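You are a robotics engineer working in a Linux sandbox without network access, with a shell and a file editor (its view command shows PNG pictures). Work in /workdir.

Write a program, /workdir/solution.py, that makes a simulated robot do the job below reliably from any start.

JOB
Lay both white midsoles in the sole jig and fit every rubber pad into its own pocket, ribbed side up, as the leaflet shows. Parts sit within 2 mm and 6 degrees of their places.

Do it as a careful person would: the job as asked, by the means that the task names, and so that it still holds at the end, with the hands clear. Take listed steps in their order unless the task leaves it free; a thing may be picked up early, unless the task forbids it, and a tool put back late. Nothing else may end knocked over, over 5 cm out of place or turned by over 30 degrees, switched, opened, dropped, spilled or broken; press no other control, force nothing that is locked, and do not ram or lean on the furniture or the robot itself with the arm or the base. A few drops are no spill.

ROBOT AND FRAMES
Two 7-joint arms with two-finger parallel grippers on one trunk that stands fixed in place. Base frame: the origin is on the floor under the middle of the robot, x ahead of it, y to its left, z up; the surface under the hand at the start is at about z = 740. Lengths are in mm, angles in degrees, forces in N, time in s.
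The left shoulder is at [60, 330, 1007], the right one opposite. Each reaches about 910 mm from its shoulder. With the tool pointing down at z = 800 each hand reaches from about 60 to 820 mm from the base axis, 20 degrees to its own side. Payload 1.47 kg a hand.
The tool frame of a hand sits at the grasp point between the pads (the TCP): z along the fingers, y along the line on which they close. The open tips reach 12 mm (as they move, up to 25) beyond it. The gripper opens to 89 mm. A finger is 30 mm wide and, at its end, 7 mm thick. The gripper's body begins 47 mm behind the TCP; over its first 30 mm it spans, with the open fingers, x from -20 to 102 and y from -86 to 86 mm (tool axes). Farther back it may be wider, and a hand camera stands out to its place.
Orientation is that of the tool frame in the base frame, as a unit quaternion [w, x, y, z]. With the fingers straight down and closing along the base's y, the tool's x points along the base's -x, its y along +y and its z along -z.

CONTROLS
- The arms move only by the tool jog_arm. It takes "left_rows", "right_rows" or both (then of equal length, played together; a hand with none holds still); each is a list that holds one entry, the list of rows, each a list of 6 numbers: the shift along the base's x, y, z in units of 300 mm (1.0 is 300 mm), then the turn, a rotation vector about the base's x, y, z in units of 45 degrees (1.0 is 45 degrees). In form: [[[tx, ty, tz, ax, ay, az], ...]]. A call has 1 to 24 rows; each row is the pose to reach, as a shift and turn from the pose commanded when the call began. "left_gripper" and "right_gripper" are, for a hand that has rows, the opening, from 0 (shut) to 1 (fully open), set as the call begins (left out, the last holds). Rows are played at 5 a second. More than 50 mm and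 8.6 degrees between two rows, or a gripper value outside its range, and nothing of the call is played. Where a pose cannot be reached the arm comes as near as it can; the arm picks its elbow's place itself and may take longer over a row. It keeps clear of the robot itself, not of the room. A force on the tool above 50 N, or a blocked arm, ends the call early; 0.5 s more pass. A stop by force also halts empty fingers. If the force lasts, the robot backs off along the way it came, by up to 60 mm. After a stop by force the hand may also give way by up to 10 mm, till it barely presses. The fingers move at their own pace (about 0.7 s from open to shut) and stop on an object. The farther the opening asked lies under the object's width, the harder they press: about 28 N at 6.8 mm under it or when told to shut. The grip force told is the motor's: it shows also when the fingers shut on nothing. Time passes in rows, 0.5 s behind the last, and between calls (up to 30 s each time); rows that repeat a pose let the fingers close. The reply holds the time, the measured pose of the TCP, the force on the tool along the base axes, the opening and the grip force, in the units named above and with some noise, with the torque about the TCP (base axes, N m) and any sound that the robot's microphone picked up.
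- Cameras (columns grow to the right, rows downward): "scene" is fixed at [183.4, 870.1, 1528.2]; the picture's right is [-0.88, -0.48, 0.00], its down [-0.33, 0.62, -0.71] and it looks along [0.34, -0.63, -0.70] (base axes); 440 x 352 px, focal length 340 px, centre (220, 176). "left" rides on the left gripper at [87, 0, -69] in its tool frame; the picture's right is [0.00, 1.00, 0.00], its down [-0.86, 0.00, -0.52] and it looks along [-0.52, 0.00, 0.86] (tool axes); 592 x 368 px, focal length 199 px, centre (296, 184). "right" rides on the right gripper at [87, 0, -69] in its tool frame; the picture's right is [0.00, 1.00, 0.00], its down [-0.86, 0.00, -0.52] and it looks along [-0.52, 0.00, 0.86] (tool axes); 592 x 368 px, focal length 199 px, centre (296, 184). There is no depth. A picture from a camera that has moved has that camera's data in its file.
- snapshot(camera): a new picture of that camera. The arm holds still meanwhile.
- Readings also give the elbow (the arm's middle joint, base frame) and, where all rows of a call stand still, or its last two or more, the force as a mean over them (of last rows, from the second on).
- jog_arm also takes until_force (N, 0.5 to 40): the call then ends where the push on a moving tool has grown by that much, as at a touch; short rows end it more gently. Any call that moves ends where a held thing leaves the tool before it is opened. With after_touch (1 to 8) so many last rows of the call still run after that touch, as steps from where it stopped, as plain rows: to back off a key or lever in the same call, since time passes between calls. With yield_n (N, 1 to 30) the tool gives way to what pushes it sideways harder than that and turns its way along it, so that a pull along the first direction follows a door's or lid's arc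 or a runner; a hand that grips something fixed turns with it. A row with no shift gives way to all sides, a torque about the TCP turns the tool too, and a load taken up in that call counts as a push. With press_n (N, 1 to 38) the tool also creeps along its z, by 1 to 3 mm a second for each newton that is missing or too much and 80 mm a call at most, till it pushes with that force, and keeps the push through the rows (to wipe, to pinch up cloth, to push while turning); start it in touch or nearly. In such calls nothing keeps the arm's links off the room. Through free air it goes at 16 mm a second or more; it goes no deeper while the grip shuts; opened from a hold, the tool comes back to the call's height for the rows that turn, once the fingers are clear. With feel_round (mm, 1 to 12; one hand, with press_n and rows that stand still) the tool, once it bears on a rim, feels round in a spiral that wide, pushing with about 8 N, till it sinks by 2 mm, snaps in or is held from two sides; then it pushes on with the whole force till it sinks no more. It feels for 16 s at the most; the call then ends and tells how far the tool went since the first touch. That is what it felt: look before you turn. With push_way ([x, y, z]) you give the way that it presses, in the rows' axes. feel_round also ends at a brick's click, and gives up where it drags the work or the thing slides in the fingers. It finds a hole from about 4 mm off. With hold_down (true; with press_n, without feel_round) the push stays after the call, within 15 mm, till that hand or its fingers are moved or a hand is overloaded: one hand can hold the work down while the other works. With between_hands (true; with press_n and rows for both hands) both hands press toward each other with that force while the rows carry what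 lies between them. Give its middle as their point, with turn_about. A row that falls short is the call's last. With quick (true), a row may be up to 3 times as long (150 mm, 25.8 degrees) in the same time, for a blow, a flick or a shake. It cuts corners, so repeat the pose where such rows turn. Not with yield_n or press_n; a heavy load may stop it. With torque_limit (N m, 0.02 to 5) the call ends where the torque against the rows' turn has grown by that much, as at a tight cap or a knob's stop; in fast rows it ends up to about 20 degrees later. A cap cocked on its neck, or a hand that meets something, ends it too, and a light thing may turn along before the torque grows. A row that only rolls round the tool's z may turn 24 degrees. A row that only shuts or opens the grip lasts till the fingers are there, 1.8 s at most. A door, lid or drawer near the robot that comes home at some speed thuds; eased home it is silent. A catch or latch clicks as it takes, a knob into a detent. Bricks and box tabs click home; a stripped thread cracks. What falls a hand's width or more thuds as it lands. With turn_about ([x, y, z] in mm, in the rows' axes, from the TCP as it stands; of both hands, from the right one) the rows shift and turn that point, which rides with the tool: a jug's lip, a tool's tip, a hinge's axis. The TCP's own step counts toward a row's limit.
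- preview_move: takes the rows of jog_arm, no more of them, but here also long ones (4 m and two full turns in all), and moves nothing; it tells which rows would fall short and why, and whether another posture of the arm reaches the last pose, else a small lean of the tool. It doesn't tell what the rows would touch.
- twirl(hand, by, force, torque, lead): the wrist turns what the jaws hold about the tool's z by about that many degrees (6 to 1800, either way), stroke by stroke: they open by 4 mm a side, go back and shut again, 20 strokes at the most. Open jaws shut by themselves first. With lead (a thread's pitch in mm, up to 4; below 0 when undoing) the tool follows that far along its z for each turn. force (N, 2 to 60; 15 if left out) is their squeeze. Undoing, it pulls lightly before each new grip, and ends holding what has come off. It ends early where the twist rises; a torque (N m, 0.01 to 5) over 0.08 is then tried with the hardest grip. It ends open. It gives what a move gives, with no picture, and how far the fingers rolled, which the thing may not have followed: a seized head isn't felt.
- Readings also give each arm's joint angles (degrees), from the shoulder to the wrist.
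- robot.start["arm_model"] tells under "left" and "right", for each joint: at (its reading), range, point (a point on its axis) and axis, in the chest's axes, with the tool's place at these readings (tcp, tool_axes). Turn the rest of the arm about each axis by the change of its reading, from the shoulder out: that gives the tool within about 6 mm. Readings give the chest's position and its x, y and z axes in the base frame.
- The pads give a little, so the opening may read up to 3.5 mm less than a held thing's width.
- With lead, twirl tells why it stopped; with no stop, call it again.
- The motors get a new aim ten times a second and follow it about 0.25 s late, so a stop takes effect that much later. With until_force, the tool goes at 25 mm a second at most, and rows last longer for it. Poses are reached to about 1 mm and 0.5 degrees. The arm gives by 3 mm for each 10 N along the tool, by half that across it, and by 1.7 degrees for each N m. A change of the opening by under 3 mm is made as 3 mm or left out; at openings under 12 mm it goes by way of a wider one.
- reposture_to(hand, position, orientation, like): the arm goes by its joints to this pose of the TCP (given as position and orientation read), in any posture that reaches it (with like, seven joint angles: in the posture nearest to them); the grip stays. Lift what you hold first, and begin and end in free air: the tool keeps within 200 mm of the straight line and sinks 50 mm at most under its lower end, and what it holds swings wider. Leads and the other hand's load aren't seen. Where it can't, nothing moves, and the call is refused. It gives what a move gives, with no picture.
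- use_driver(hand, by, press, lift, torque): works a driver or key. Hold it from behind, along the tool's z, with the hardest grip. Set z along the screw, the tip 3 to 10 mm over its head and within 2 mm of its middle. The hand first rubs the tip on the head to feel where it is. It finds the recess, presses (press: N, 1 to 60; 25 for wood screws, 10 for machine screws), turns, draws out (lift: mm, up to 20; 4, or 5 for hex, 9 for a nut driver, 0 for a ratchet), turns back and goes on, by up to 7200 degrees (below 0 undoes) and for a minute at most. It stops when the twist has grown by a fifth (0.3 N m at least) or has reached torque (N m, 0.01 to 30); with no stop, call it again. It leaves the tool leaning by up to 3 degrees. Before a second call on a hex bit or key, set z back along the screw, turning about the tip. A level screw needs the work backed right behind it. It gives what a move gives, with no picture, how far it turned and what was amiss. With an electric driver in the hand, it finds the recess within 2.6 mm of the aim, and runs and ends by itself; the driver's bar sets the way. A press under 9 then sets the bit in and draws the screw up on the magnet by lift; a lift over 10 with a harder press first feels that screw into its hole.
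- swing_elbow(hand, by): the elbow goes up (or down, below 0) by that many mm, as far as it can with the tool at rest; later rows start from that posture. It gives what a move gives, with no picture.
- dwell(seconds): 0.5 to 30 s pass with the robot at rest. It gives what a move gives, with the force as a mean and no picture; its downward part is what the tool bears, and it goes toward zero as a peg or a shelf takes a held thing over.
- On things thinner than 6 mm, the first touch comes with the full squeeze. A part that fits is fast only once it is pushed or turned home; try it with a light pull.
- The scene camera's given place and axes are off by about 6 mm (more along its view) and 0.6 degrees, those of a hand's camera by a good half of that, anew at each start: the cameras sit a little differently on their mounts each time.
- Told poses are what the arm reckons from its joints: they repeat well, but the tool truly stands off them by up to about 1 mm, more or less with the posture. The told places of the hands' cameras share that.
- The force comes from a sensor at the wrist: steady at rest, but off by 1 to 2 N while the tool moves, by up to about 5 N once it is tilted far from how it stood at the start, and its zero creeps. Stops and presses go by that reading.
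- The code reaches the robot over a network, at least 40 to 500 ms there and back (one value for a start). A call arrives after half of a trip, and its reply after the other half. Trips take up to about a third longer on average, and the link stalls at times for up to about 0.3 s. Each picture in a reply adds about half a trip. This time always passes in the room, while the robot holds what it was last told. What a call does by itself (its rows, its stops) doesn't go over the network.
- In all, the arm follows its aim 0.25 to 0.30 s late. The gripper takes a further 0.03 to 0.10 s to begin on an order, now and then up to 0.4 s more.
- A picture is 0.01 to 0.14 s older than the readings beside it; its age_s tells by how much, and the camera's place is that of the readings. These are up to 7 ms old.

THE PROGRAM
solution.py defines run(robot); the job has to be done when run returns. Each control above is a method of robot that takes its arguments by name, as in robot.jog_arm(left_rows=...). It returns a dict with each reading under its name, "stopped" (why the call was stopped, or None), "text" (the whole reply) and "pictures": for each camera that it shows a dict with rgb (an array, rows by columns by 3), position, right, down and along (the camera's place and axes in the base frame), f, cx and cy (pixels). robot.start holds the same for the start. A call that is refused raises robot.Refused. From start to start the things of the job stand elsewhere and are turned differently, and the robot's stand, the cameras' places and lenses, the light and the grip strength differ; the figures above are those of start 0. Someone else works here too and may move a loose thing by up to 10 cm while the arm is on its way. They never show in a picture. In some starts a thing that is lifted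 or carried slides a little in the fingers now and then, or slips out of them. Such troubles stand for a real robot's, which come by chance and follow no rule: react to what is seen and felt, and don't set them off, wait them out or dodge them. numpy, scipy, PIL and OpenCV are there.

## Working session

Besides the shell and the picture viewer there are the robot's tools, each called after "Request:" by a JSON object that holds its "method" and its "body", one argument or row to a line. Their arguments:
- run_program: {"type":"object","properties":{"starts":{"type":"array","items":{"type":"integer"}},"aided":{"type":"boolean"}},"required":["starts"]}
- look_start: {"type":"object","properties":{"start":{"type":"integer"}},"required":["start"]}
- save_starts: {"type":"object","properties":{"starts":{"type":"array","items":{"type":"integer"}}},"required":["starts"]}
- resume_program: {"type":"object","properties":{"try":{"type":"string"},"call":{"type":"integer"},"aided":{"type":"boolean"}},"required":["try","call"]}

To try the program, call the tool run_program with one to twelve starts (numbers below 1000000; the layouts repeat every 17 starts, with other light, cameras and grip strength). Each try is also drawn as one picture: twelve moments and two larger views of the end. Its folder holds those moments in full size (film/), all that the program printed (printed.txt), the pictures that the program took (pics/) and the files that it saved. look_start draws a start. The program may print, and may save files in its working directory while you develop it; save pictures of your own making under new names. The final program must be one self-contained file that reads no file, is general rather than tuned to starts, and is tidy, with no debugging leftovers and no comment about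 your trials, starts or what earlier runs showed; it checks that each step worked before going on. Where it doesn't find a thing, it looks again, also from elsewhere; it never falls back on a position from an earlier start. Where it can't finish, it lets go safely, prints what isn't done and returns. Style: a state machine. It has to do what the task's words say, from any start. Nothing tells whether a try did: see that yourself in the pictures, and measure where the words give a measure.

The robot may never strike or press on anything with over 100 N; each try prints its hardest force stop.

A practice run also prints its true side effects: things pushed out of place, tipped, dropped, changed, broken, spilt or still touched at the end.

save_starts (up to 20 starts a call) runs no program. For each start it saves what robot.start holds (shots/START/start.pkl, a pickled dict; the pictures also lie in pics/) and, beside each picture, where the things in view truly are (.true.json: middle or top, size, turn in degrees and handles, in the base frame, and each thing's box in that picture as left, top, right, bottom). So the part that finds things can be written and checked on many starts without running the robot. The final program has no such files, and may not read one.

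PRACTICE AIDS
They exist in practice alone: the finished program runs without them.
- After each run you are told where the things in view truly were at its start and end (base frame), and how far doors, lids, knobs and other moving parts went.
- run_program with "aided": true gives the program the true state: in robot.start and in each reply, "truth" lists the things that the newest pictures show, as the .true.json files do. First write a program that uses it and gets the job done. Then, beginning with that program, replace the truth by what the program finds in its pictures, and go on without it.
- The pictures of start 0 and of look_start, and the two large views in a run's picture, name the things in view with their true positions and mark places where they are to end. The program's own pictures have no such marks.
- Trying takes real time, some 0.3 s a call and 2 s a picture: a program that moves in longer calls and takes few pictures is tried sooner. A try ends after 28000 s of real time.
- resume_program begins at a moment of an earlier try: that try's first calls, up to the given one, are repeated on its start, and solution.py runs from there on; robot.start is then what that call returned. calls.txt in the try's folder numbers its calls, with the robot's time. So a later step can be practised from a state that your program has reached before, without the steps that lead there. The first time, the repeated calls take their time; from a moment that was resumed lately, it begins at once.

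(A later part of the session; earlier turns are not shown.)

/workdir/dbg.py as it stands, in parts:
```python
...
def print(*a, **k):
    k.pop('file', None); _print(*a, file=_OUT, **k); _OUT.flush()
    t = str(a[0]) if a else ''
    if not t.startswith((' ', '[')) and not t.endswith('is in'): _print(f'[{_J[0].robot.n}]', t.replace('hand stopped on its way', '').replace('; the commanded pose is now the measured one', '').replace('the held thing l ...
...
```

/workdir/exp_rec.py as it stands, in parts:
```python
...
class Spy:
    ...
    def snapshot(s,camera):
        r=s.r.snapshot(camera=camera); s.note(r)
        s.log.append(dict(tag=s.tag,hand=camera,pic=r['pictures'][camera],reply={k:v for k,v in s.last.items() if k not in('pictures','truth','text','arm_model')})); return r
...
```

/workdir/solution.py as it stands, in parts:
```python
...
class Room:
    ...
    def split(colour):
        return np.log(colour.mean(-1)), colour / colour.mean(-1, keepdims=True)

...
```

Request:
{"method": "run_program", "body": {
  "starts": [2067,2068,2069,2070,2071,2072,2073,2074,2075]
}}

```text
start 2067: the program ran to its end; ended at 888 s after 442 calls; force stops 0; side effects: none; picture: runs/059_start2067/film.png
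truly, at the start (base frame, mm): sole jig middle [590.0, 60.0, 753.0], turned -90.0 degrees; midsole middle [617.0, 249.0, 749.0], turned -100.0 degrees; heel pad middle [602.0, 455.0, 745.0], turned -129.0 degrees; arch plate middle [798.0, 444.0, 745.0], turned 53.0 degrees; inner ball pad middle [704.0, -151.0, 745.0], turned -149.0 degrees; outer ball pad middle [610.0, 385.0, 745.0], turned 59.0 degrees; flex pad middle [550.0, -326.0, 745.0], turned 0.0 degrees; toe pad middle [359.0, 426.0, 745.0], turned 128.0 degrees; midsole middle [541.0, -128.0, 749.0], turned -93.0 degrees; heel pad middle [657.0, -227.0, 745.0], turned 89.0 degrees; arch plate middle [470.0, -210.0, 745.0], turned -73.0 degrees; inner ball pad middle [693.0, 404.0, 745.0], turned -129.0 degrees; outer ball pad middle [802.0, -205.0, 745.0], turned -28.0 degrees; flex pad middle [778.0, 335.0, 745.0], turned 94.0 degrees; toe pad middle [442.0, -317.0, 745.0], turned 136.0 degrees
truly, at the end (base frame, mm): sole jig middle [590.0, 60.0, 753.0], turned -90.0 degrees; midsole middle [592.0, 115.0, 761.0], turned -90.0 degrees; heel pad middle [516.0, 117.0, 770.0], turned -90.0 degrees; arch plate middle [572.0, 120.0, 770.0], turned -90.0 degrees; inner ball pad middle [629.0, 96.0, 770.0], turned -91.0 degrees; outer ball pad middle [621.0, 134.0, 770.0], turned -91.0 degrees; flex pad middle [653.0, 114.0, 770.0], turned -91.0 degrees; toe pad middle [676.0, 114.0, 770.0], turned -90.0 degrees; midsole middle [591.0, 6.0, 761.0], turned -90.0 degrees; heel pad middle [515.0, 4.0, 770.0], turned -89.0 degrees; arch plate middle [573.0, 0.0, 770.0], turned -90.0 degrees; inner ball pad middle [629.0, 25.0, 770.0], turned -89.0 degrees; outer ball pad middle [620.0, -13.0, 770.0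], turned -90.0 degrees; flex pad middle [652.0, 6.0, 770.0], turned -90.0 degrees; toe pad middle [675.0, 7.0, 770.0], turned -90.0 degrees
sole +1 is in
sole -1 is in
arch -1 is in
arch +1 is in
heel +1 is in
heel -1 is in
outer -1 is in
outer +1 is in
inner -1 is in
inner +1 is in
toe -1 is in
toe +1 is in
flex -1 is in
flex +1 is in
All parts are in their places.

start 2068: the program ran to its end; ended at 926 s after 457 calls; force stops 0; side effects: none; picture: runs/059_start2068/film.png
truly, at the start (base frame, mm): sole jig middle [590.0, -40.0, 753.0], turned -90.0 degrees; midsole middle [512.0, 182.0, 749.0], turned -85.0 degrees; heel pad middle [390.0, 42.0, 745.0], turned 60.0 degrees; arch plate middle [705.0, 132.0, 745.0], turned -124.0 degrees; inner ball pad middle [901.0, -300.0, 745.0], turned 122.0 degrees; outer ball pad middle [408.0, 271.0, 745.0], turned -10.0 degrees; flex pad middle [657.0, -422.0, 745.0], turned 9.0 degrees; toe pad middle [530.0, 353.0, 745.0], turned 120.0 degrees; midsole middle [508.0, -234.0, 749.0], turned -100.0 degrees; heel pad middle [506.0, -414.0, 745.0], turned 153.0 degrees; arch plate middle [470.0, -331.0, 745.0], turned -90.0 degrees; inner ball pad middle [803.0, 237.0, 745.0], turned 68.0 degrees; outer ball pad middle [664.0, -279.0, 745.0], turned 163.0 degrees; flex pad middle [702.0, 223.0, 745.0], turned -115.0 degrees; toe pad middle [339.0, -404.0, 745.0], turned -88.0 degrees
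truly, at the end (base frame, mm): sole jig middle [590.0, -40.0, 753.0], turned -90.0 degrees; midsole middle [592.0, 14.0, 761.0], turned -90.0 degrees; heel pad middle [516.0, 16.0, 770.0], turned -90.0 degrees; arch plate middle [573.0, 20.0, 770.0], turned -90.0 degrees; inner ball pad middle [629.0, -3.0, 770.0], turned -90.0 degrees; outer ball pad middle [620.0, 33.0, 770.0], turned -91.0 degrees; flex pad middle [653.0, 14.0, 770.0], turned -90.0 degrees; toe pad middle [676.0, 13.0, 770.0], turned -91.0 degrees; midsole middle [591.0, -94.0, 761.0], turned -90.0 degrees; heel pad middle [515.0, -95.0, 770.0], turned -90.0 degrees; arch plate middle [572.0, -99.0, 770.0], turned -90.0 degrees; inner ball pad middle [629.0, -76.0, 770.0], turned -90.0 degrees; outer ball pad middle [620.0, -113.0, 770.0], turned -89.0 degrees; flex pad middle [652.0, -94.0, 770.0], turned -90.0 degrees; toe pad middle [675.0, -93.0, 770.0], turned -89.0 degrees
sole -1 is in
sole +1 is in
arch +1 is in
arch -1 is in
heel -1 is in
heel +1 is in
outer +1 is in
outer -1 is in
inner +1 is in
inner -1 is in
toe +1 is in
aim: the toe has slid in the fingers
toe -1 is in
flex +1 is in
flex -1 is in
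All parts are in their places.

start 2069: the program ran to its end; ended at 985 s after 501 calls; force stops 1, the hardest at 50 N; side effects: none; picture: runs/059_start2069/film.png
truly, at the start (base frame, mm): sole jig middle [590.0, 10.0, 753.0], turned -90.0 degrees; midsole middle [604.0, 198.0, 749.0], turned -82.0 degrees; heel pad middle [395.0, 130.0, 745.0], turned 96.0 degrees; arch plate middle [711.0, 352.0, 745.0], turned -89.0 degrees; inner ball pad middle [360.0, -311.0, 745.0], turned -68.0 degrees; outer ball pad middle [466.0, 402.0, 745.0], turned 31.0 degrees; flex pad middle [638.0, -374.0, 745.0], turned -18.0 degrees; toe pad middle [524.0, 309.0, 745.0], turned -110.0 degrees; midsole middle [580.0, -173.0, 749.0], turned -84.0 degrees; heel pad middle [728.0, -320.0, 745.0], turned -109.0 degrees; arch plate middle [526.0, -327.0, 745.0], turned -88.0 degrees; inner ball pad middle [763.0, 281.0, 745.0], turned -68.0 degrees; outer ball pad middle [864.0, -382.0, 745.0], turned -16.0 degrees; flex pad middle [391.0, 371.0, 745.0], turned -55.0 degrees; toe pad middle [323.0, -185.0, 745.0], turned 177.0 degrees
truly, at the end (base frame, mm): sole jig middle [590.0, 10.0, 753.0], turned -90.0 degrees; midsole middle [592.0, 64.0, 761.0], turned -90.0 degrees; heel pad middle [515.0, 66.0, 770.0], turned -90.0 degrees; arch plate middle [572.0, 70.0, 770.0], turned -90.0 degrees; inner ball pad middle [629.0, 46.0, 770.0], turned -90.0 degrees; outer ball pad middle [620.0, 83.0, 770.0], turned -91.0 degrees; flex pad middle [653.0, 65.0, 770.0], turned -90.0 degrees; toe pad middle [676.0, 63.0, 770.0], turned -91.0 degrees; midsole middle [592.0, -45.0, 761.0], turned -90.0 degrees; heel pad middle [515.0, -46.0, 770.0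], turned -90.0 degrees; arch plate middle [572.0, -50.0, 770.0], turned -90.0 degrees; inner ball pad middle [629.0, -26.0, 770.0], turned -90.0 degrees; outer ball pad middle [620.0, -64.0, 770.0], turned -90.0 degrees; flex pad middle [652.0, -45.0, 770.0], turned -91.0 degrees; toe pad middle [676.0, -44.0, 770.0], turned -90.0 degrees
insert: the right hand stopped on its way (stopped in row 3 (right hand): the held thing left the tool; the commanded pose is now the measured one)
sole -1 is in
sole +1 is in
arch +1 is in
approach: the arch is no longer where it was
locate: no arch where one was expected
carry: the right hand stopped on its way (stopped in row 3 (right hand): the held thing left the tool; the commanded pose is now the measured one)
arch -1 is in
heel -1 is in
heel +1 is in
outer -1 is in
carry: the left hand stopped on its way (stopped in row 3 (left hand): the held thing left the tool; the commanded pose is now the measured one)
outer +1 is in
inner -1 is in
inner +1 is in
toe -1 is in
toe +1 is in
flex -1 is in
flex +1 is in
All parts are in their places.

start 2070: the program ran to its end; ended at 974 s after 460 calls; force stops 0; side effects: none; picture: runs/059_start2070/film.png
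truly, at the start (base frame, mm): sole jig middle [640.0, 10.0, 753.0], turned -90.0 degrees; midsole middle [546.0, 212.0, 749.0], turned -84.0 degrees; heel pad middle [769.0, 383.0, 745.0], turned -51.0 degrees; arch plate middle [580.0, 338.0, 745.0], turned 75.0 degrees; inner ball pad middle [903.0, -229.0, 745.0], turned -131.0 degrees; outer ball pad middle [476.0, 5.0, 745.0], turned 94.0 degrees; flex pad middle [734.0, -290.0, 745.0], turned 22.0 degrees; toe pad middle [582.0, 429.0, 745.0], turned -134.0 degrees; midsole middle [611.0, -184.0, 749.0], turned -87.0 degrees; heel pad middle [847.0, -368.0, 745.0], turned -169.0 degrees; arch plate middle [559.0, -268.0, 745.0], turned -67.0 degrees; inner ball pad middle [891.0, 371.0, 745.0], turned -25.0 degrees; outer ball pad middle [437.0, -357.0, 745.0], turned 147.0 degrees; flex pad middle [503.0, 353.0, 745.0], turned 118.0 degrees; toe pad middle [574.0, -346.0, 745.0], turned -153.0 degrees
truly, at the end (base frame, mm): sole jig middle [640.0, 10.0, 753.0], turned -90.0 degrees; midsole middle [641.0, 64.0, 761.0], turned -90.0 degrees; heel pad middle [565.0, 66.0, 770.0], turned -91.0 degrees; arch plate middle [622.0, 70.0, 770.0], turned -91.0 degrees; inner ball pad middle [679.0, 46.0, 770.0], turned -91.0 degrees; outer ball pad middle [670.0, 83.0, 770.0], turned -91.0 degrees; flex pad middle [702.0, 65.0, 770.0], turned -91.0 degrees; toe pad middle [726.0, 63.0, 770.0], turned -91.0 degrees; midsole middle [641.0, -44.0, 761.0], turned -90.0 degrees; heel pad middle [565.0, -46.0, 770.0], turned -89.0 degrees; arch plate middle [622.0, -50.0, 770.0], turned -90.0 degrees; inner ball pad middle [679.0, -27.0, 770.0], turned -90.0 degrees; outer ball pad middle [670.0, -64.0, 770.0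], turned -89.0 degrees; flex pad middle [701.0, -45.0, 770.0], turned -90.0 degrees; toe pad middle [725.0, -43.0, 770.0], turned -90.0 degrees
sole -1 is in
sole +1 is in
arch +1 is in
arch -1 is in
heel -1 is in
heel +1 is in
outer +1 is in
outer -1 is in
inner -1 is in
inner +1 is in
toe -1 is in
toe +1 is in
flex -1 is in
grip: the flex is not between the fingers as it should be
flex +1 is in
All parts are in their places.

start 2071: the program ran to its end; ended at 880 s after 426 calls; force stops 0; side effects: none; picture: runs/059_start2071/film.png
truly, at the start (base frame, mm): sole jig middle [590.0, 60.0, 753.0], turned -90.0 degrees; midsole middle [607.0, 269.0, 749.0], turned -89.0 degrees; heel pad middle [571.0, 476.0, 745.0], turned 179.0 degrees; arch plate middle [878.0, 301.0, 745.0], turned -31.0 degrees; inner ball pad middle [674.0, -223.0, 745.0], turned -81.0 degrees; outer ball pad middle [582.0, 409.0, 745.0], turned 29.0 degrees; flex pad middle [570.0, -296.0, 745.0], turned 11.0 degrees; toe pad middle [321.0, 209.0, 745.0], turned 101.0 degrees; midsole middle [599.0, -138.0, 749.0], turned -93.0 degrees; heel pad middle [461.0, -343.0, 745.0], turned 93.0 degrees; arch plate middle [506.0, -236.0, 745.0], turned -89.0 degrees; inner ball pad middle [483.0, 362.0, 745.0], turned 119.0 degrees; outer ball pad middle [449.0, -160.0, 745.0], turned -37.0 degrees; flex pad middle [872.0, 370.0, 745.0], turned -20.0 degrees; toe pad middle [329.0, -25.0, 745.0], turned 131.0 degrees
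truly, at the end (base frame, mm): sole jig middle [590.0, 60.0, 753.0], turned -90.0 degrees; midsole middle [592.0, 114.0, 761.0], turned -90.0 degrees; heel pad middle [515.0, 116.0, 770.0], turned -90.0 degrees; arch plate middle [572.0, 120.0, 770.0], turned -90.0 degrees; inner ball pad middle [629.0, 96.0, 770.0], turned -90.0 degrees; outer ball pad middle [620.0, 133.0, 770.0], turned -91.0 degrees; flex pad middle [652.0, 115.0, 770.0], turned -90.0 degrees; toe pad middle [675.0, 113.0, 770.0], turned -90.0 degrees; midsole middle [592.0, 6.0, 761.0], turned -90.0 degrees; heel pad middle [516.0, 4.0, 770.0], turned -90.0 degrees; arch plate middle [572.0, 0.0, 770.0], turned -90.0 degrees; inner ball pad middle [629.0, 24.0, 770.0], turned -90.0 degrees; outer ball pad middle [621.0, -13.0, 770.0], turned -89.0 degrees; flex pad middle [652.0, 5.0, 770.0], turned -89.0 degrees; toe pad middle [676.0, 7.0, 770.0], turned -89.0 degrees
sole -1 is in
sole +1 is in
arch +1 is in
arch -1 is in
heel -1 is in
heel +1 is in
outer +1 is in
outer -1 is in
inner +1 is in
inner -1 is in
toe +1 is in
toe -1 is in
flex -1 is in
flex +1 is in
All parts are in their places.

start 2072: the program ran to its end; ended at 718 s after 410 calls; force stops 0; side effects: none; picture: runs/059_start2072/film.png
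truly, at the start (base frame, mm): sole jig middle [590.0, 60.0, 753.0], turned -90.0 degrees; midsole middle [557.0, 248.0, 749.0], turned -95.0 degrees; heel pad middle [648.0, 354.0, 745.0], turned 38.0 degrees; arch plate middle [342.0, 341.0, 745.0], turned 69.0 degrees; inner ball pad middle [599.0, -240.0, 745.0], turned -62.0 degrees; outer ball pad middle [665.0, 456.0, 745.0], turned 64.0 degrees; flex pad middle [649.0, -315.0, 745.0], turned 14.0 degrees; toe pad middle [514.0, 357.0, 745.0], turned 40.0 degrees; midsole middle [598.0, -136.0, 749.0], turned -82.0 degrees; heel pad middle [805.0, -278.0, 745.0], turned -45.0 degrees; arch plate middle [503.0, -228.0, 745.0], turned -75.0 degrees; inner ball pad middle [720.0, 392.0, 745.0], turned -152.0 degrees; outer ball pad middle [459.0, -326.0, 745.0], turned 24.0 degrees; flex pad middle [540.0, 438.0, 745.0], turned 91.0 degrees; toe pad middle [358.0, -15.0, 745.0], turned -8.0 degrees
truly, at the end (base frame, mm): sole jig middle [590.0, 60.0, 753.0], turned -90.0 degrees; midsole middle [592.0, 114.0, 761.0], turned -90.0 degrees; heel pad middle [515.0, 116.0, 770.0], turned -90.0 degrees; arch plate middle [572.0, 120.0, 770.0], turned -90.0 degrees; inner ball pad middle [629.0, 96.0, 770.0], turned -90.0 degrees; outer ball pad middle [621.0, 134.0, 770.0], turned -90.0 degrees; flex pad middle [653.0, 114.0, 770.0], turned -90.0 degrees; toe pad middle [676.0, 114.0, 770.0], turned -90.0 degrees; midsole middle [592.0, 6.0, 761.0], turned -90.0 degrees; heel pad middle [516.0, 4.0, 770.0], turned -89.0 degrees; arch plate middle [573.0, 0.0, 770.0], turned -90.0 degrees; inner ball pad middle [629.0, 24.0, 770.0], turned -89.0 degrees; outer ball pad middle [621.0, -13.0, 770.0], turned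 -89.0 degrees; flex pad middle [653.0, 6.0, 770.0], turned -90.0 degrees; toe pad middle [676.0, 7.0, 770.0], turned -89.0 degrees
approach: the sole is no longer where it was
sole +1 is in
sole -1 is in
arch -1 is in
arch +1 is in
heel +1 is in
heel -1 is in
outer -1 is in
outer +1 is in
inner -1 is in
inner +1 is in
toe -1 is in
toe +1 is in
flex -1 is in
flex +1 is in
All parts are in their places.

start 2073: the program ran to its end; ended at 902 s after 416 calls; force stops 0; side effects: none; picture: runs/059_start2073/film.png
truly, at the start (base frame, mm): sole jig middle [590.0, 60.0, 753.0], turned -90.0 degrees; midsole middle [580.0, 253.0, 749.0], turned -92.0 degrees; heel pad middle [588.0, 436.0, 745.0], turned 133.0 degrees; arch plate middle [481.0, 372.0, 745.0], turned 122.0 degrees; inner ball pad middle [682.0, -243.0, 745.0], turned 102.0 degrees; outer ball pad middle [439.0, 268.0, 745.0], turned 82.0 degrees; flex pad middle [500.0, -269.0, 745.0], turned 41.0 degrees; toe pad middle [810.0, 387.0, 745.0], turned 11.0 degrees; midsole middle [616.0, -120.0, 749.0], turned -94.0 degrees; heel pad middle [387.0, -153.0, 745.0], turned 69.0 degrees; arch plate middle [392.0, -221.0, 745.0], turned -115.0 degrees; inner ball pad middle [709.0, 389.0, 745.0], turned 86.0 degrees; outer ball pad middle [756.0, -270.0, 745.0], turned 23.0 degrees; flex pad middle [379.0, 484.0, 745.0], turned -146.0 degrees; toe pad middle [843.0, -177.0, 745.0], turned 172.0 degrees
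truly, at the end (base frame, mm): sole jig middle [590.0, 60.0, 753.0], turned -90.0 degrees; midsole middle [591.0, 114.0, 761.0], turned -90.0 degrees; heel pad middle [515.0, 116.0, 770.0], turned -90.0 degrees; arch plate middle [572.0, 121.0, 770.0], turned -90.0 degrees; inner ball pad middle [629.0, 97.0, 770.0], turned -90.0 degrees; outer ball pad middle [620.0, 133.0, 770.0], turned -90.0 degrees; flex pad middle [652.0, 115.0, 770.0], turned -90.0 degrees; toe pad middle [676.0, 113.0, 770.0], turned -91.0 degrees; midsole middle [592.0, 6.0, 761.0], turned -90.0 degrees; heel pad middle [515.0, 5.0, 770.0], turned -90.0 degrees; arch plate middle [572.0, 0.0, 770.0], turned -90.0 degrees; inner ball pad middle [630.0, 24.0, 770.0], turned -90.0 degrees; outer ball pad middle [620.0, -13.0, 770.0], turned -90.0 degrees; flex pad middle [653.0, 5.0, 770.0], turned -90.0 degrees; toe pad middle [676.0, 6.0, 770.0], turned -90.0 degrees
sole -1 is in
sole +1 is in
arch +1 is in
arch -1 is in
heel -1 is in
heel +1 is in
outer +1 is in
outer -1 is in
inner +1 is in
inner -1 is in
toe +1 is in
toe -1 is in
flex -1 is in
flex +1 is in
All parts are in their places.

start 2074: the program ran to its end; ended at 986 s after 432 calls; force stops 0; side effects: none; picture: runs/059_start2074/film.png
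truly, at the start (base frame, mm): sole jig middle [590.0, 160.0, 753.0], turned -90.0 degrees; midsole middle [596.0, 399.0, 749.0], turned -91.0 degrees; heel pad middle [743.0, 335.0, 745.0], turned 177.0 degrees; arch plate middle [451.0, 467.0, 745.0], turned -98.0 degrees; inner ball pad middle [855.0, -191.0, 745.0], turned -113.0 degrees; outer ball pad middle [522.0, 590.0, 745.0], turned 97.0 degrees; flex pad middle [681.0, -231.0, 745.0], turned 11.0 degrees; toe pad middle [536.0, 523.0, 745.0], turned -37.0 degrees; midsole middle [615.0, -32.0, 749.0], turned -97.0 degrees; heel pad middle [706.0, -142.0, 745.0], turned -112.0 degrees; arch plate middle [457.0, -59.0, 745.0], turned -91.0 degrees; inner ball pad middle [750.0, 405.0, 745.0], turned 122.0 degrees; outer ball pad middle [778.0, -110.0, 745.0], turned 101.0 degrees; flex pad middle [322.0, 522.0, 745.0], turned 160.0 degrees; toe pad middle [485.0, -160.0, 745.0], turned 137.0 degrees
truly, at the end (base frame, mm): sole jig middle [590.0, 160.0, 753.0], turned -90.0 degrees; midsole middle [591.0, 214.0, 761.0], turned -90.0 degrees; heel pad middle [515.0, 216.0, 770.0], turned -90.0 degrees; arch plate middle [572.0, 220.0, 770.0], turned -90.0 degrees; inner ball pad middle [629.0, 196.0, 770.0], turned -91.0 degrees; outer ball pad middle [620.0, 233.0, 770.0], turned -90.0 degrees; flex pad middle [652.0, 214.0, 770.0], turned -91.0 degrees; toe pad middle [676.0, 213.0, 770.0], turned -91.0 degrees; midsole middle [591.0, 106.0, 761.0], turned -90.0 degrees; heel pad middle [516.0, 105.0, 770.0], turned -90.0 degrees; arch plate middle [573.0, 101.0, 770.0], turned -90.0 degrees; inner ball pad middle [629.0, 124.0, 770.0], turned -90.0 degrees; outer ball pad middle [620.0, 87.0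, 770.0], turned -90.0 degrees; flex pad middle [652.0, 106.0, 770.0], turned -90.0 degrees; toe pad middle [676.0, 107.0, 770.0], turned -90.0 degrees
sole -1 is in
sole +1 is in
arch +1 is in
arch -1 is in
heel -1 is in
heel +1 is in
outer +1 is in
outer -1 is in
inner +1 is in
inner -1 is in
toe +1 is in
toe -1 is in
flex +1 is in
flex -1 is in
All parts are in their places.

start 2075: the program ran to its end; ended at 986 s after 480 calls; force stops 0; side effects: none; picture: runs/059_start2075/film.png
truly, at the start (base frame, mm): sole jig middle [590.0, 10.0, 753.0], turned -90.0 degrees; midsole middle [562.0, 200.0, 749.0], turned -79.0 degrees; heel pad middle [715.0, 206.0, 745.0], turned -13.0 degrees; arch plate middle [702.0, 308.0, 745.0], turned 170.0 degrees; inner ball pad middle [619.0, -333.0, 745.0], turned -120.0 degrees; outer ball pad middle [597.0, 344.0, 745.0], turned 62.0 degrees; flex pad middle [704.0, -361.0, 745.0], turned 23.0 degrees; toe pad middle [363.0, 187.0, 745.0], turned 69.0 degrees; midsole middle [611.0, -176.0, 749.0], turned -95.0 degrees; heel pad middle [765.0, -276.0, 745.0], turned 96.0 degrees; arch plate middle [550.0, -283.0, 745.0], turned -58.0 degrees; inner ball pad middle [442.0, 354.0, 745.0], turned -91.0 degrees; outer ball pad middle [755.0, -11.0, 745.0], turned 160.0 degrees; flex pad middle [768.0, 319.0, 745.0], turned -79.0 degrees; toe pad middle [889.0, -348.0, 745.0], turned 83.0 degrees
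truly, at the end (base frame, mm): sole jig middle [590.0, 10.0, 753.0], turned -90.0 degrees; midsole middle [591.0, 64.0, 761.0], turned -90.0 degrees; heel pad middle [515.0, 66.0, 770.0], turned -90.0 degrees; arch plate middle [572.0, 70.0, 770.0], turned -90.0 degrees; inner ball pad middle [628.0, 46.0, 770.0], turned -90.0 degrees; outer ball pad middle [620.0, 83.0, 770.0], turned -91.0 degrees; flex pad middle [652.0, 64.0, 770.0], turned -90.0 degrees; toe pad middle [675.0, 63.0, 770.0], turned -90.0 degrees; midsole middle [592.0, -44.0, 761.0], turned -90.0 degrees; heel pad middle [515.0, -46.0, 770.0], turned -90.0 degrees; arch plate middle [573.0, -50.0, 770.0], turned -90.0 degrees; inner ball pad middle [629.0, -26.0, 770.0], turned -90.0 degrees; outer ball pad middle [620.0, -64.0, 770.0], turned -89.0 degrees; flex pad middle [652.0, -45.0, 770.0], turned -89.0 degrees; toe pad middle [676.0, -44.0, 770.0], turned -90.0 degrees
sole -1 is in
carry: the left hand stopped on its way (stopped in row 7 (left hand): the held thing left the tool; the commanded pose is now the measured one)
sole +1 is in
arch +1 is in
arch -1 is in
heel -1 is in
heel +1 is in
outer +1 is in
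outer -1 is in
inner +1 is in
inner -1 is in
aim: the toe has slid in the fingers
toe -1 is in
toe +1 is in
flex -1 is in
flex +1 is in
All parts are in their places.
```

```bash
cd /workdir && python - <<'EOF'
L=[l.split() for l in open('runs/059_start2069/calls.txt')]
out=[]
for a,b in zip(L,L[1:]):
    out.append(f"{b[0]}:{b[3][:4]}{float(b[1])-float(a[1]):.1f}")
print(' '.join(out[48:135]))
EOF
cat > probe.py <<'EOF'
def run(robot):
    s = robot.start
    print(s.get('stopped'), [s.get(h + k) for h in ('left', 'right') for k in ('_position', '_wrist_force', '_gripper_width')])
    robot.snapshot(camera='right')
EOF
cp probe.py solution.py
```

```text
50:jog_15.9 51:snap0.2 52:jog_6.0 53:jog_1.1 54:jog_4.7 55:snap0.2 56:jog_3.4 57:snap0.2 58:jog_1.4 59:jog_4.1 60:jog_1.1 61:jog_1.7 62:snap0.2 63:jog_1.5 64:jog_2.1 65:snap0.2 66:jog_1.8 67:jog_1.3 68:jog_1.1 69:jog_2.5 70:snap0.4 71:jog_4.0 72:snap0.2 73:jog_1.4 74:swin1.3 75:jog_4.7 76:jog_2.3 77:snap0.2 78:jog_10.0 79:snap0.1 80:jog_4.3 81:snap0.2 82:jog_5.9 83:jog_1.5 84:jog_3.9 85:snap0.2 86:jog_2.6 87:snap0.2 88:jog_1.5 89:jog_3.9 90:jog_1.1 91:jog_2.1 92:snap0.1 93:jog_1.5 94:jog_2.1 95:snap0.2 96:jog_1.5 97:jog_3.6 98:jog_1.5 99:jog_1.1 100:jog_1.2 101:snap0.2 102:jog_3.7 103:snap0.2 104:jog_5.6 105:snap0.2 106:jog_1.6 107:jog_2.8 108:jog_1.2 109:jog_1.7 110:snap0.2 111:jog_1.4 112:jog_3.1 113:snap0.2 114:jog_1.4 115:jog_2.0 116:jog_1.6 117:jog_1.1 118:jog_1.1 119:snap0.1 120:jog_3.7 121:snap0.2 122:jog_5.3 123:jog_1.7 124:jog_5.2 125:jog_1.9 126:snap0.1 127:jog_1.3 128:jog_1.9 129:snap0.2 130:jog_1.6 131:jog_2.3 132:jog_4.7 133:jog_2.1 134:snap0.2 135:jog_3.0 136:snap0.2
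```

Request:
{"method": "resume_program", "body": {
  "try": "059_start2069",
  "call": 100
}}

```text
start 2069: the program ran to its end; ended at 219 s after 1 calls; force stops 0; side effects: none; picture: runs/060_start2069/film.png
truly, at the start (base frame, mm): sole jig middle [590.0, 10.0, 753.0], turned -90.0 degrees; midsole middle [604.0, 198.0, 749.0], turned -82.0 degrees; heel pad middle [395.0, 130.0, 745.0], turned 96.0 degrees; arch plate middle [711.0, 352.0, 745.0], turned -89.0 degrees; inner ball pad middle [360.0, -311.0, 745.0], turned -68.0 degrees; outer ball pad middle [466.0, 402.0, 745.0], turned 31.0 degrees; flex pad middle [638.0, -374.0, 745.0], turned -18.0 degrees; toe pad middle [524.0, 309.0, 745.0], turned -110.0 degrees; midsole middle [580.0, -173.0, 749.0], turned -84.0 degrees; heel pad middle [728.0, -320.0, 745.0], turned -109.0 degrees; arch plate middle [526.0, -327.0, 745.0], turned -88.0 degrees; inner ball pad middle [763.0, 281.0, 745.0], turned -68.0 degrees; outer ball pad middle [864.0, -382.0, 745.0], turned -16.0 degrees; flex pad middle [391.0, 371.0, 745.0], turned -55.0 degrees; toe pad middle [323.0, -185.0, 745.0], turned 177.0 degrees
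truly, at the end (base frame, mm): sole jig middle [590.0, 10.0, 753.0], turned -90.0 degrees; midsole middle [593.0, 64.0, 761.0], turned -90.0 degrees; heel pad middle [395.0, 130.0, 745.0], turned 96.0 degrees; arch plate middle [711.0, 352.0, 745.0], turned -89.0 degrees; inner ball pad middle [360.0, -311.0, 745.0], turned -68.0 degrees; outer ball pad middle [466.0, 402.0, 745.0], turned 31.0 degrees; flex pad middle [638.0, -374.0, 745.0], turned -18.0 degrees; toe pad middle [524.0, 309.0, 745.0], turned -110.0 degrees; midsole middle [593.0, -43.0, 761.0], turned -91.0 degrees; heel pad middle [728.0, -320.0, 745.0], turned -109.0 degrees; arch plate middle [526.0, -327.0, 745.0], turned -88.0 degrees; inner ball pad middle [763.0, 281.0, 745.0], turned -68.0 degrees; outer ball pad middle [864.0, -382.0, 745.0], turned -16.0 degrees; flex pad middle [391.0, 371.0, 745.0], turned -55.0 degrees; toe pad middle [323.0, -185.0, 745.0], turned 177.0 degrees; leaflet middle [858.0, -6.0, 873.0], turned -95.0 degrees
None [[575.4, 70.2, 821.7], [0.3, -0.3, -0.2], 70.5, [480.0, -469.7, 949.6], [0.3, 0.3, 0.0], 88.7]
```

```bash
cd /workdir && python - <<'EOF'
L=[l.split() for l in open('runs/059_start2069/calls.txt')]
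out=[]
for a,b in zip(L,L[1:]):
    d=float(b[1])-float(a[1])
    out.append(f"|{b[0]}" if b[3].startswith('snap') else (f"{d:.1f}" if b[3].startswith('jog') else b[3][:2]))
print(' '.join(out[98:]))
EOF
```

```text
1.2 |101 3.7 |103 5.6 |105 1.6 2.8 1.2 1.7 |110 1.4 3.1 |113 1.4 2.0 1.6 1.1 1.1 |119 3.7 |121 5.3 1.7 5.2 1.9 |126 1.3 1.9 |129 1.6 2.3 4.7 2.1 |134 3.0 |136 3.4 |138 3.1 |140 2.2 4.3 |143 3.0 |145 3.5 |147 3.0 |149 15.4 |151 3.4 |153 1.4 3.1 1.1 1.5 |158 1.5 1.3 1.1 2.1 |163 5.0 3.2 |166 3.1 |168 6.6 4.7 2.7 1.5 1.3 4.5 4.8 3.2 1.5 1.3 3.5 re 2.9 |182 4.2 |184 5.0 2.3 |187 5.0 2.3 1.1 2.3 |192 4.2 |194 5.1 |196 4.9 |198 5.7 3.5 |201 1.4 3.1 1.1 1.7 |206 1.5 4.7 3.3 |210 1.4 2.6 1.5 1.1 1.1 |216 3.9 |218 3.0 |220 1.6 3.3 1.1 1.5 |225 1.5 3.3 |228 1.5 1.5 2.4 1.5 1.1 1.1 |235 2.7 |237 5.8 1.9 |240 1.4 3.1 1.0 1.8 |245 1.5 4.7 2.1 |249 1.5 1.9 1.6 1.5 1.1 1.1 |256 5.2 |258 5.2 |260 7.0 1.7 |263 1.4 3.1 1.1 1.7 1.3 2.3 4.7 3.3 1.5 1.3 2.8 |275 5.8 2.4 |278 1.6 3.2 1.1 1.5 |283 1.5 3.5 |286 1.4 2.5 1.5 1.1 1.1 |292 4.1 2.3 |295 6.9 1.5 |298 1.4 2.9 1.1 1.5 |303 1.5 1.3 1.1 2.2 |308 4.1 |310 5.1 2.1 |313 4.3 |315 4.1 |317 1.5 2.9 1.1 1.5 |322 1.4 3.3 |325 1.4 2.4 1.5 1.1 1.1 |331 3.6 |333 3.1 |335 1.6 2.9 1.1 1.5 |340 1.5 3.3 |343 1.4 2.4 1.5 1.1 1.1 |349 3.7 |351 3.8 |353 1.4 3.0 1.1 1.5 |358 1.5 3.9 |361 1.4 2.5 1.5 1.1 1.1 |367 4.0 |369 5.8 1.0 re 3.7 |374 1.4 3.0 1.1 1.5 |379 1.4 3.9 |382 1.5 2.6 1.5 1.1 1.1 |388 3.9 |390 5.5 1.7 4.9 |394 1.4 3.0 1.1 1.5 |399 1.5 3.2 |402 1.4 1.8 2.1 1.5 1.1 1.2 |409 4.5 |411 2.6 |413 1.4 2.9 1.1 1.5 |418 1.4 4.3 |421 1.4 2.2 1.5 1.1 1.7 3.3 1.1 1.3 |430 4.8 2.5 |433 5.5 |435 1.4 3.4 1.1 1.5 1.3 2.7 4.8 3.3 1.6 1.3 2.3 |447 4.1 5.9 2.1 |451 1.5 2.8 1.1 1.7 |456 1.6 3.9 |459 1.4 2.2 1.5 1.2 1.7 3.4 1.1 1.1 |468 5.1 1.9 |471 2.4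 1.8 4.1 1.1 2.3 |477 2.5 1.8 3.5 1.1 2.3 |483 4.9 2.5 |486 2.4 2.0 3.9 1.1 2.3 |492 2.3 |494 2.5 |496 4.7 4.9 1.1 4.7 2.7
```

Request:
{"method": "resume_program", "body": {
  "try": "059_start2069",
  "call": 252
}}

```text
start 2069: the program ran to its end; ended at 528 s after 1 calls; force stops 0; side effects: sole heel0 is still touched; picture: runs/061_start2069/film.png
truly, at the start (base frame, mm): sole jig middle [590.0, 10.0, 753.0], turned -90.0 degrees; midsole middle [604.0, 198.0, 749.0], turned -82.0 degrees; heel pad middle [395.0, 130.0, 745.0], turned 96.0 degrees; arch plate middle [711.0, 352.0, 745.0], turned -89.0 degrees; inner ball pad middle [360.0, -311.0, 745.0], turned -68.0 degrees; outer ball pad middle [466.0, 402.0, 745.0], turned 31.0 degrees; flex pad middle [638.0, -374.0, 745.0], turned -18.0 degrees; toe pad middle [524.0, 309.0, 745.0], turned -110.0 degrees; midsole middle [580.0, -173.0, 749.0], turned -84.0 degrees; heel pad middle [728.0, -320.0, 745.0], turned -109.0 degrees; arch plate middle [526.0, -327.0, 745.0], turned -88.0 degrees; inner ball pad middle [763.0, 281.0, 745.0], turned -68.0 degrees; outer ball pad middle [864.0, -382.0, 745.0], turned -16.0 degrees; flex pad middle [391.0, 371.0, 745.0], turned -55.0 degrees; toe pad middle [323.0, -185.0, 745.0], turned 177.0 degrees
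truly, at the end (base frame, mm): sole jig middle [590.0, 10.0, 753.0], turned -90.0 degrees; midsole middle [593.0, 65.0, 761.0], turned -90.0 degrees; heel pad middle [516.0, 67.0, 770.0], turned -90.0 degrees; inner ball pad middle [360.0, -311.0, 745.0], turned -68.0 degrees; outer ball pad middle [466.0, 402.0, 745.0], turned 31.0 degrees; toe pad middle [524.0, 309.0, 745.0], turned -110.0 degrees; midsole middle [592.0, -43.0, 761.0], turned -90.0 degrees; heel pad middle [516.0, -44.0, 770.0], turned -90.0 degrees; arch plate middle [528.0, -324.0, 745.0], turned -92.0 degrees; outer ball pad middle [864.0, -382.0, 745.0], turned -16.0 degrees; flex pad middle [391.0, 371.0, 745.0], turned -55.0 degrees; toe pad middle [323.0, -185.0, 745.0], turned 177.0 degrees; heel lift middle [500.0, 528.0, 743.0], turned -88.0 degrees; rubber top piece middle [586.0, 528.0, 743.0], turned -93.0 degrees; heel lift middle [502.0, 620.0, 743.0], turned -93.0 degrees; heel lift middle [590.0, 620.0, 743.0], turned -85.0 degrees
stopped in row 6 (right hand): the force on the tool changed by as much as was asked; the commanded pose now lies on the row's line, as far along as the tool got [[514.4, 538.9, 940.7], [0.1, -0.2, 0.0], 88.7, [515.6, 66.5, 793.2], [0.1, 0.6, 1.3], 43.5]
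```

```bash
cd /workdir && grep -l "passed its limit" runs/*/full.txt | wc -l; for f in $(grep -l "passed its limit" runs/0[3-5]*/full.txt); do echo "== $f"; grep -B5 -A2 "passed its limit" $f | grep -vE "^     (fit|truth)" | cut -c1-170; done; ls runs/0[3-5]*/full.txt | wc -l
```

```text
3
== runs/043_start123/full.txt
[402 t=771] insert want [681.32, 9.55, 795.15] tilt 0 w 22.7
     touch [681.9, 9.2, 799.2] f [-0.5, 0.2, 0.1] w 22.7 
     STOPTEXT 405 stopped in row 7 (left hand): the force on the tool passed its limit at 50 N (the readings are from after the stop); the commanded pose is now the measu
     touch [680.4, 10.2, 794.9] f [-0.1, 0.0, -0.2] w 22.7 
[405 t=776] check 
58
```

Request:
{"method": "resume_program", "body": {
  "try": "059_start2069",
  "call": 405
}}

```text
start 2069: the program ran to its end; ended at 802 s after 1 calls; force stops 0; side effects: sole toe0 is still touched; picture: runs/062_start2069/film.png
truly, at the start (base frame, mm): sole jig middle [590.0, 10.0, 753.0], turned -90.0 degrees; midsole middle [604.0, 198.0, 749.0], turned -82.0 degrees; heel pad middle [395.0, 130.0, 745.0], turned 96.0 degrees; arch plate middle [711.0, 352.0, 745.0], turned -89.0 degrees; inner ball pad middle [360.0, -311.0, 745.0], turned -68.0 degrees; outer ball pad middle [466.0, 402.0, 745.0], turned 31.0 degrees; flex pad middle [638.0, -374.0, 745.0], turned -18.0 degrees; toe pad middle [524.0, 309.0, 745.0], turned -110.0 degrees; midsole middle [580.0, -173.0, 749.0], turned -84.0 degrees; heel pad middle [728.0, -320.0, 745.0], turned -109.0 degrees; arch plate middle [526.0, -327.0, 745.0], turned -88.0 degrees; inner ball pad middle [763.0, 281.0, 745.0], turned -68.0 degrees; outer ball pad middle [864.0, -382.0, 745.0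], turned -16.0 degrees; flex pad middle [391.0, 371.0, 745.0], turned -55.0 degrees; toe pad middle [323.0, -185.0, 745.0], turned 177.0 degrees
truly, at the end (base frame, mm): sole jig middle [590.0, 10.0, 753.0], turned -90.0 degrees; midsole middle [591.0, 65.0, 761.0], turned -90.0 degrees; heel pad middle [515.0, 67.0, 770.0], turned -91.0 degrees; arch plate middle [635.0, 188.0, 753.0], turned -10.0 degrees; inner ball pad middle [360.0, -311.0, 745.0], turned -68.0 degrees; outer ball pad middle [466.0, 402.0, 745.0], turned 31.0 degrees; flex pad middle [638.0, -374.0, 745.0], turned -18.0 degrees; toe pad middle [677.0, 63.0, 775.0], turned -90.0 degrees; midsole middle [593.0, -44.0, 761.0], turned -90.0 degrees; heel pad middle [516.0, -46.0, 770.0], turned -90.0 degrees; arch plate middle [528.0, -324.0, 745.0], turned -92.0 degrees; inner ball pad middle [763.0, 281.0, 745.0], turned -68.0 degrees; flex pad middle [391.0, 371.0, 745.0], turned -55.0 degrees; leaflet middle [858.0, -6.0, 873.0], turned -95.0 degrees
stopped in row 7 (left hand): the force on the tool changed by as much as was asked; the commanded pose now lies on the row's line, as far along as the tool got [[680.9, 60.2, 801.1], [0.4, 0.0, 0.6], 22.9, [481.1, -470.7, 953.7], [0.1, 0.4, 0.8], 88.7]
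```

```bash
cd /workdir && cp bak/final_059.py solution.py && cat t70.py | head -30; python t70.py 043 044 048 2>&1 | tail -40 | cut -c1-170
```

```text
import glob,re,collections,numpy as np
C=collections.Counter(); E=[]
for p in sorted(glob.glob('runs/0[2-4]*_start*/full.txt')):
    t=open(p).read()
    for m in re.finditer(r'\] insert want (\[.*?\]).*\n((?:     .*\n)*)(?:.*\n)',t):
        w=np.array(eval(m.group(1))); T=[np.array(eval(x)) for x in re.findall(r'touch (\[.*?\])',m.group(2))]
        kind=re.findall(r'\] approach (\w+)',t[:m.start()])
        if not kind or not T: continue
        C[kind[-1],len(T)]+=1; E.append(T[0]-w)
        if len(T)>1: print(p[5:18],kind[-1],[np.round(x-w,1).tolist() for x in T][:5],'50N' if '50 N' in m.group(2) else '')
print(sorted(C.items())); E=np.array(E); print(E.mean(0),E.std(0))
043_start125/ inner [[0.1, -0.0, 3.9], [-0.1, -0.4, 3.6], [-0.9, -0.1, 0.0]] 
043_start126/ toe [[0.5, 0.5, 3.3], [-0.1, 0.2, -0.1]] 
043_start128/ inner [[0.6, 0.6, 4.0], [0.3, 0.1, 2.6], [0.3, -1.5, -0.5]] 
043_start128/ toe [[0.2, 0.5, 2.9], [-0.0, 0.2, 0.3]] 
044_start129/ inner [[-0.0, -0.1, 3.1], [-0.1, -0.1, -0.7]] 
044_start129/ toe [[-0.8, 0.5, 4.6], [-0.9, -0.1, 0.6]] 
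044_start129/ toe [[-0.0, -0.1, 3.9], [0.4, -0.5, 0.4]] 
044_start130/ outer [[-0.0, 0.0, 3.2], [-0.4, 0.2, 2.0]] 
044_start130/ inner [[0.3, -0.4, 3.3], [0.8, -0.0, 2.9], [-0.4, 0.9, -0.6]] 
044_start130/ toe [[0.4, -0.1, 3.4], [0.4, 0.0, 2.2]] 
044_start131/ outer [[0.2, 0.4, 3.5], [0.1, -0.3, -0.1]] 
044_start131/ inner [[-0.0, -0.1, 3.1], [-0.3, 0.3, -0.2]] 
044_start132/ sole [[-1.8, -1.2, 5.2], [0.6, -0.3, 6.3], [2.5, 0.1, 6.3], [-0.9, -0.6, 6.0], [0.2, 0.7, 6.1]] 
044_start132/ heel [[-0.2, -1.1, 4.8], [-0.4, 0.4, -0.2]] 
044_start132/ inner [[0.2, 0.2, 3.7], [0.2, 0.4, 0.2]] 
044_start133/ heel [[0.1, -0.8, 4.2], [-0.1, -0.6, 0.2]] 
044_start133/ toe [[0.6, -0.5, 3.7], [-0.1, -0.1, 0.3]] 
044_start134/ inner [[-0.0, 0.2, 2.9], [0.3, -0.3, -0.3]] 
044_start134/ toe [[0.4, 0.0, 3.3], [0.6, -0.4, 0.2]] 
044_start135/ inner [[0.6, -0.6, 3.7], [0.1, -0.3, 0.1]] 
044_start135/ toe [[0.4, -0.2, 3.5], [0.5, -0.2, 0.2]] 
044_start135/ toe [[0.2, 0.2, 3.4], [0.1, 0.4, -0.7]] 
044_start135/ flex [[0.6, -0.2, 4.4], [0.3, -0.3, 3.9]] 
044_start138/ inner [[0.4, -0.6, 4.1], [0.1, -0.3, 0.3]] 
044_start138/ toe [[0.2, 0.3, 6.0], [0.5, 0.1, 6.0], [0.1, 1.4, 5.9], [-0.1, 1.2, 5.8], [-0.3, -1.2, 5.9]] 
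047_start2066 outer [[0.7, -0.3, 2.9], [0.2, -0.1, -0.6]] 
047_start2066 toe [[0.0, -0.6, 3.7], [-0.3, -0.1, -0.2]] 
047_start2066 toe [[0.4, 0.3, 3.7], [0.2, 0.0, 0.1]] 
048_start139/ toe [[0.2, -0.1, 3.4], [0.6, 0.1, -0.5]] 
048_start140/ inner [[0.1, 0.4, 2.8], [0.0, 0.2, -0.2]] 
048_start141/ toe [[-1.0, 0.2, 4.4], [-0.3, -0.4, 0.4]] 
048_start141/ toe [[-0.5, 0.8, 2.9], [-0.1, 0.2, -0.4]] 
048_start142/ inner [[0.9, 0.4, 3.9], [-0.4, 0.2, -0.3]] 
048_start143/ inner [[-0.1, -0.9, 3.6], [0.4, -0.2, 0.3]] 
048_start143/ toe [[-0.4, -0.1, 2.7], [0.3, 0.5, -0.6]] 
048_start144/ outer [[0.3, 0.0, 2.3], [0.3, 0.2, -1.1]] 
048_start145/ inner [[0.3, -0.1, 3.7], [0.2, -0.0, 3.1], [-0.3, -0.8, -0.6]] 
048_start145/ inner [[-0.3, -0.6, 3.3], [0.2, -0.6, -0.0]] 
[(('arch', 1), 127), (('arch', 2), 11), (('flex', 1), 128), (('flex', 2), 7), (('flex', 10), 1), (('heel', 1), 127), (('heel', 2), 9), (('heel', 5), 1), (('inner', 1), 10
[ 0.20899273 -0.00889927  0.91779855] [0.36038793 0.38615746 1.61945632]
```

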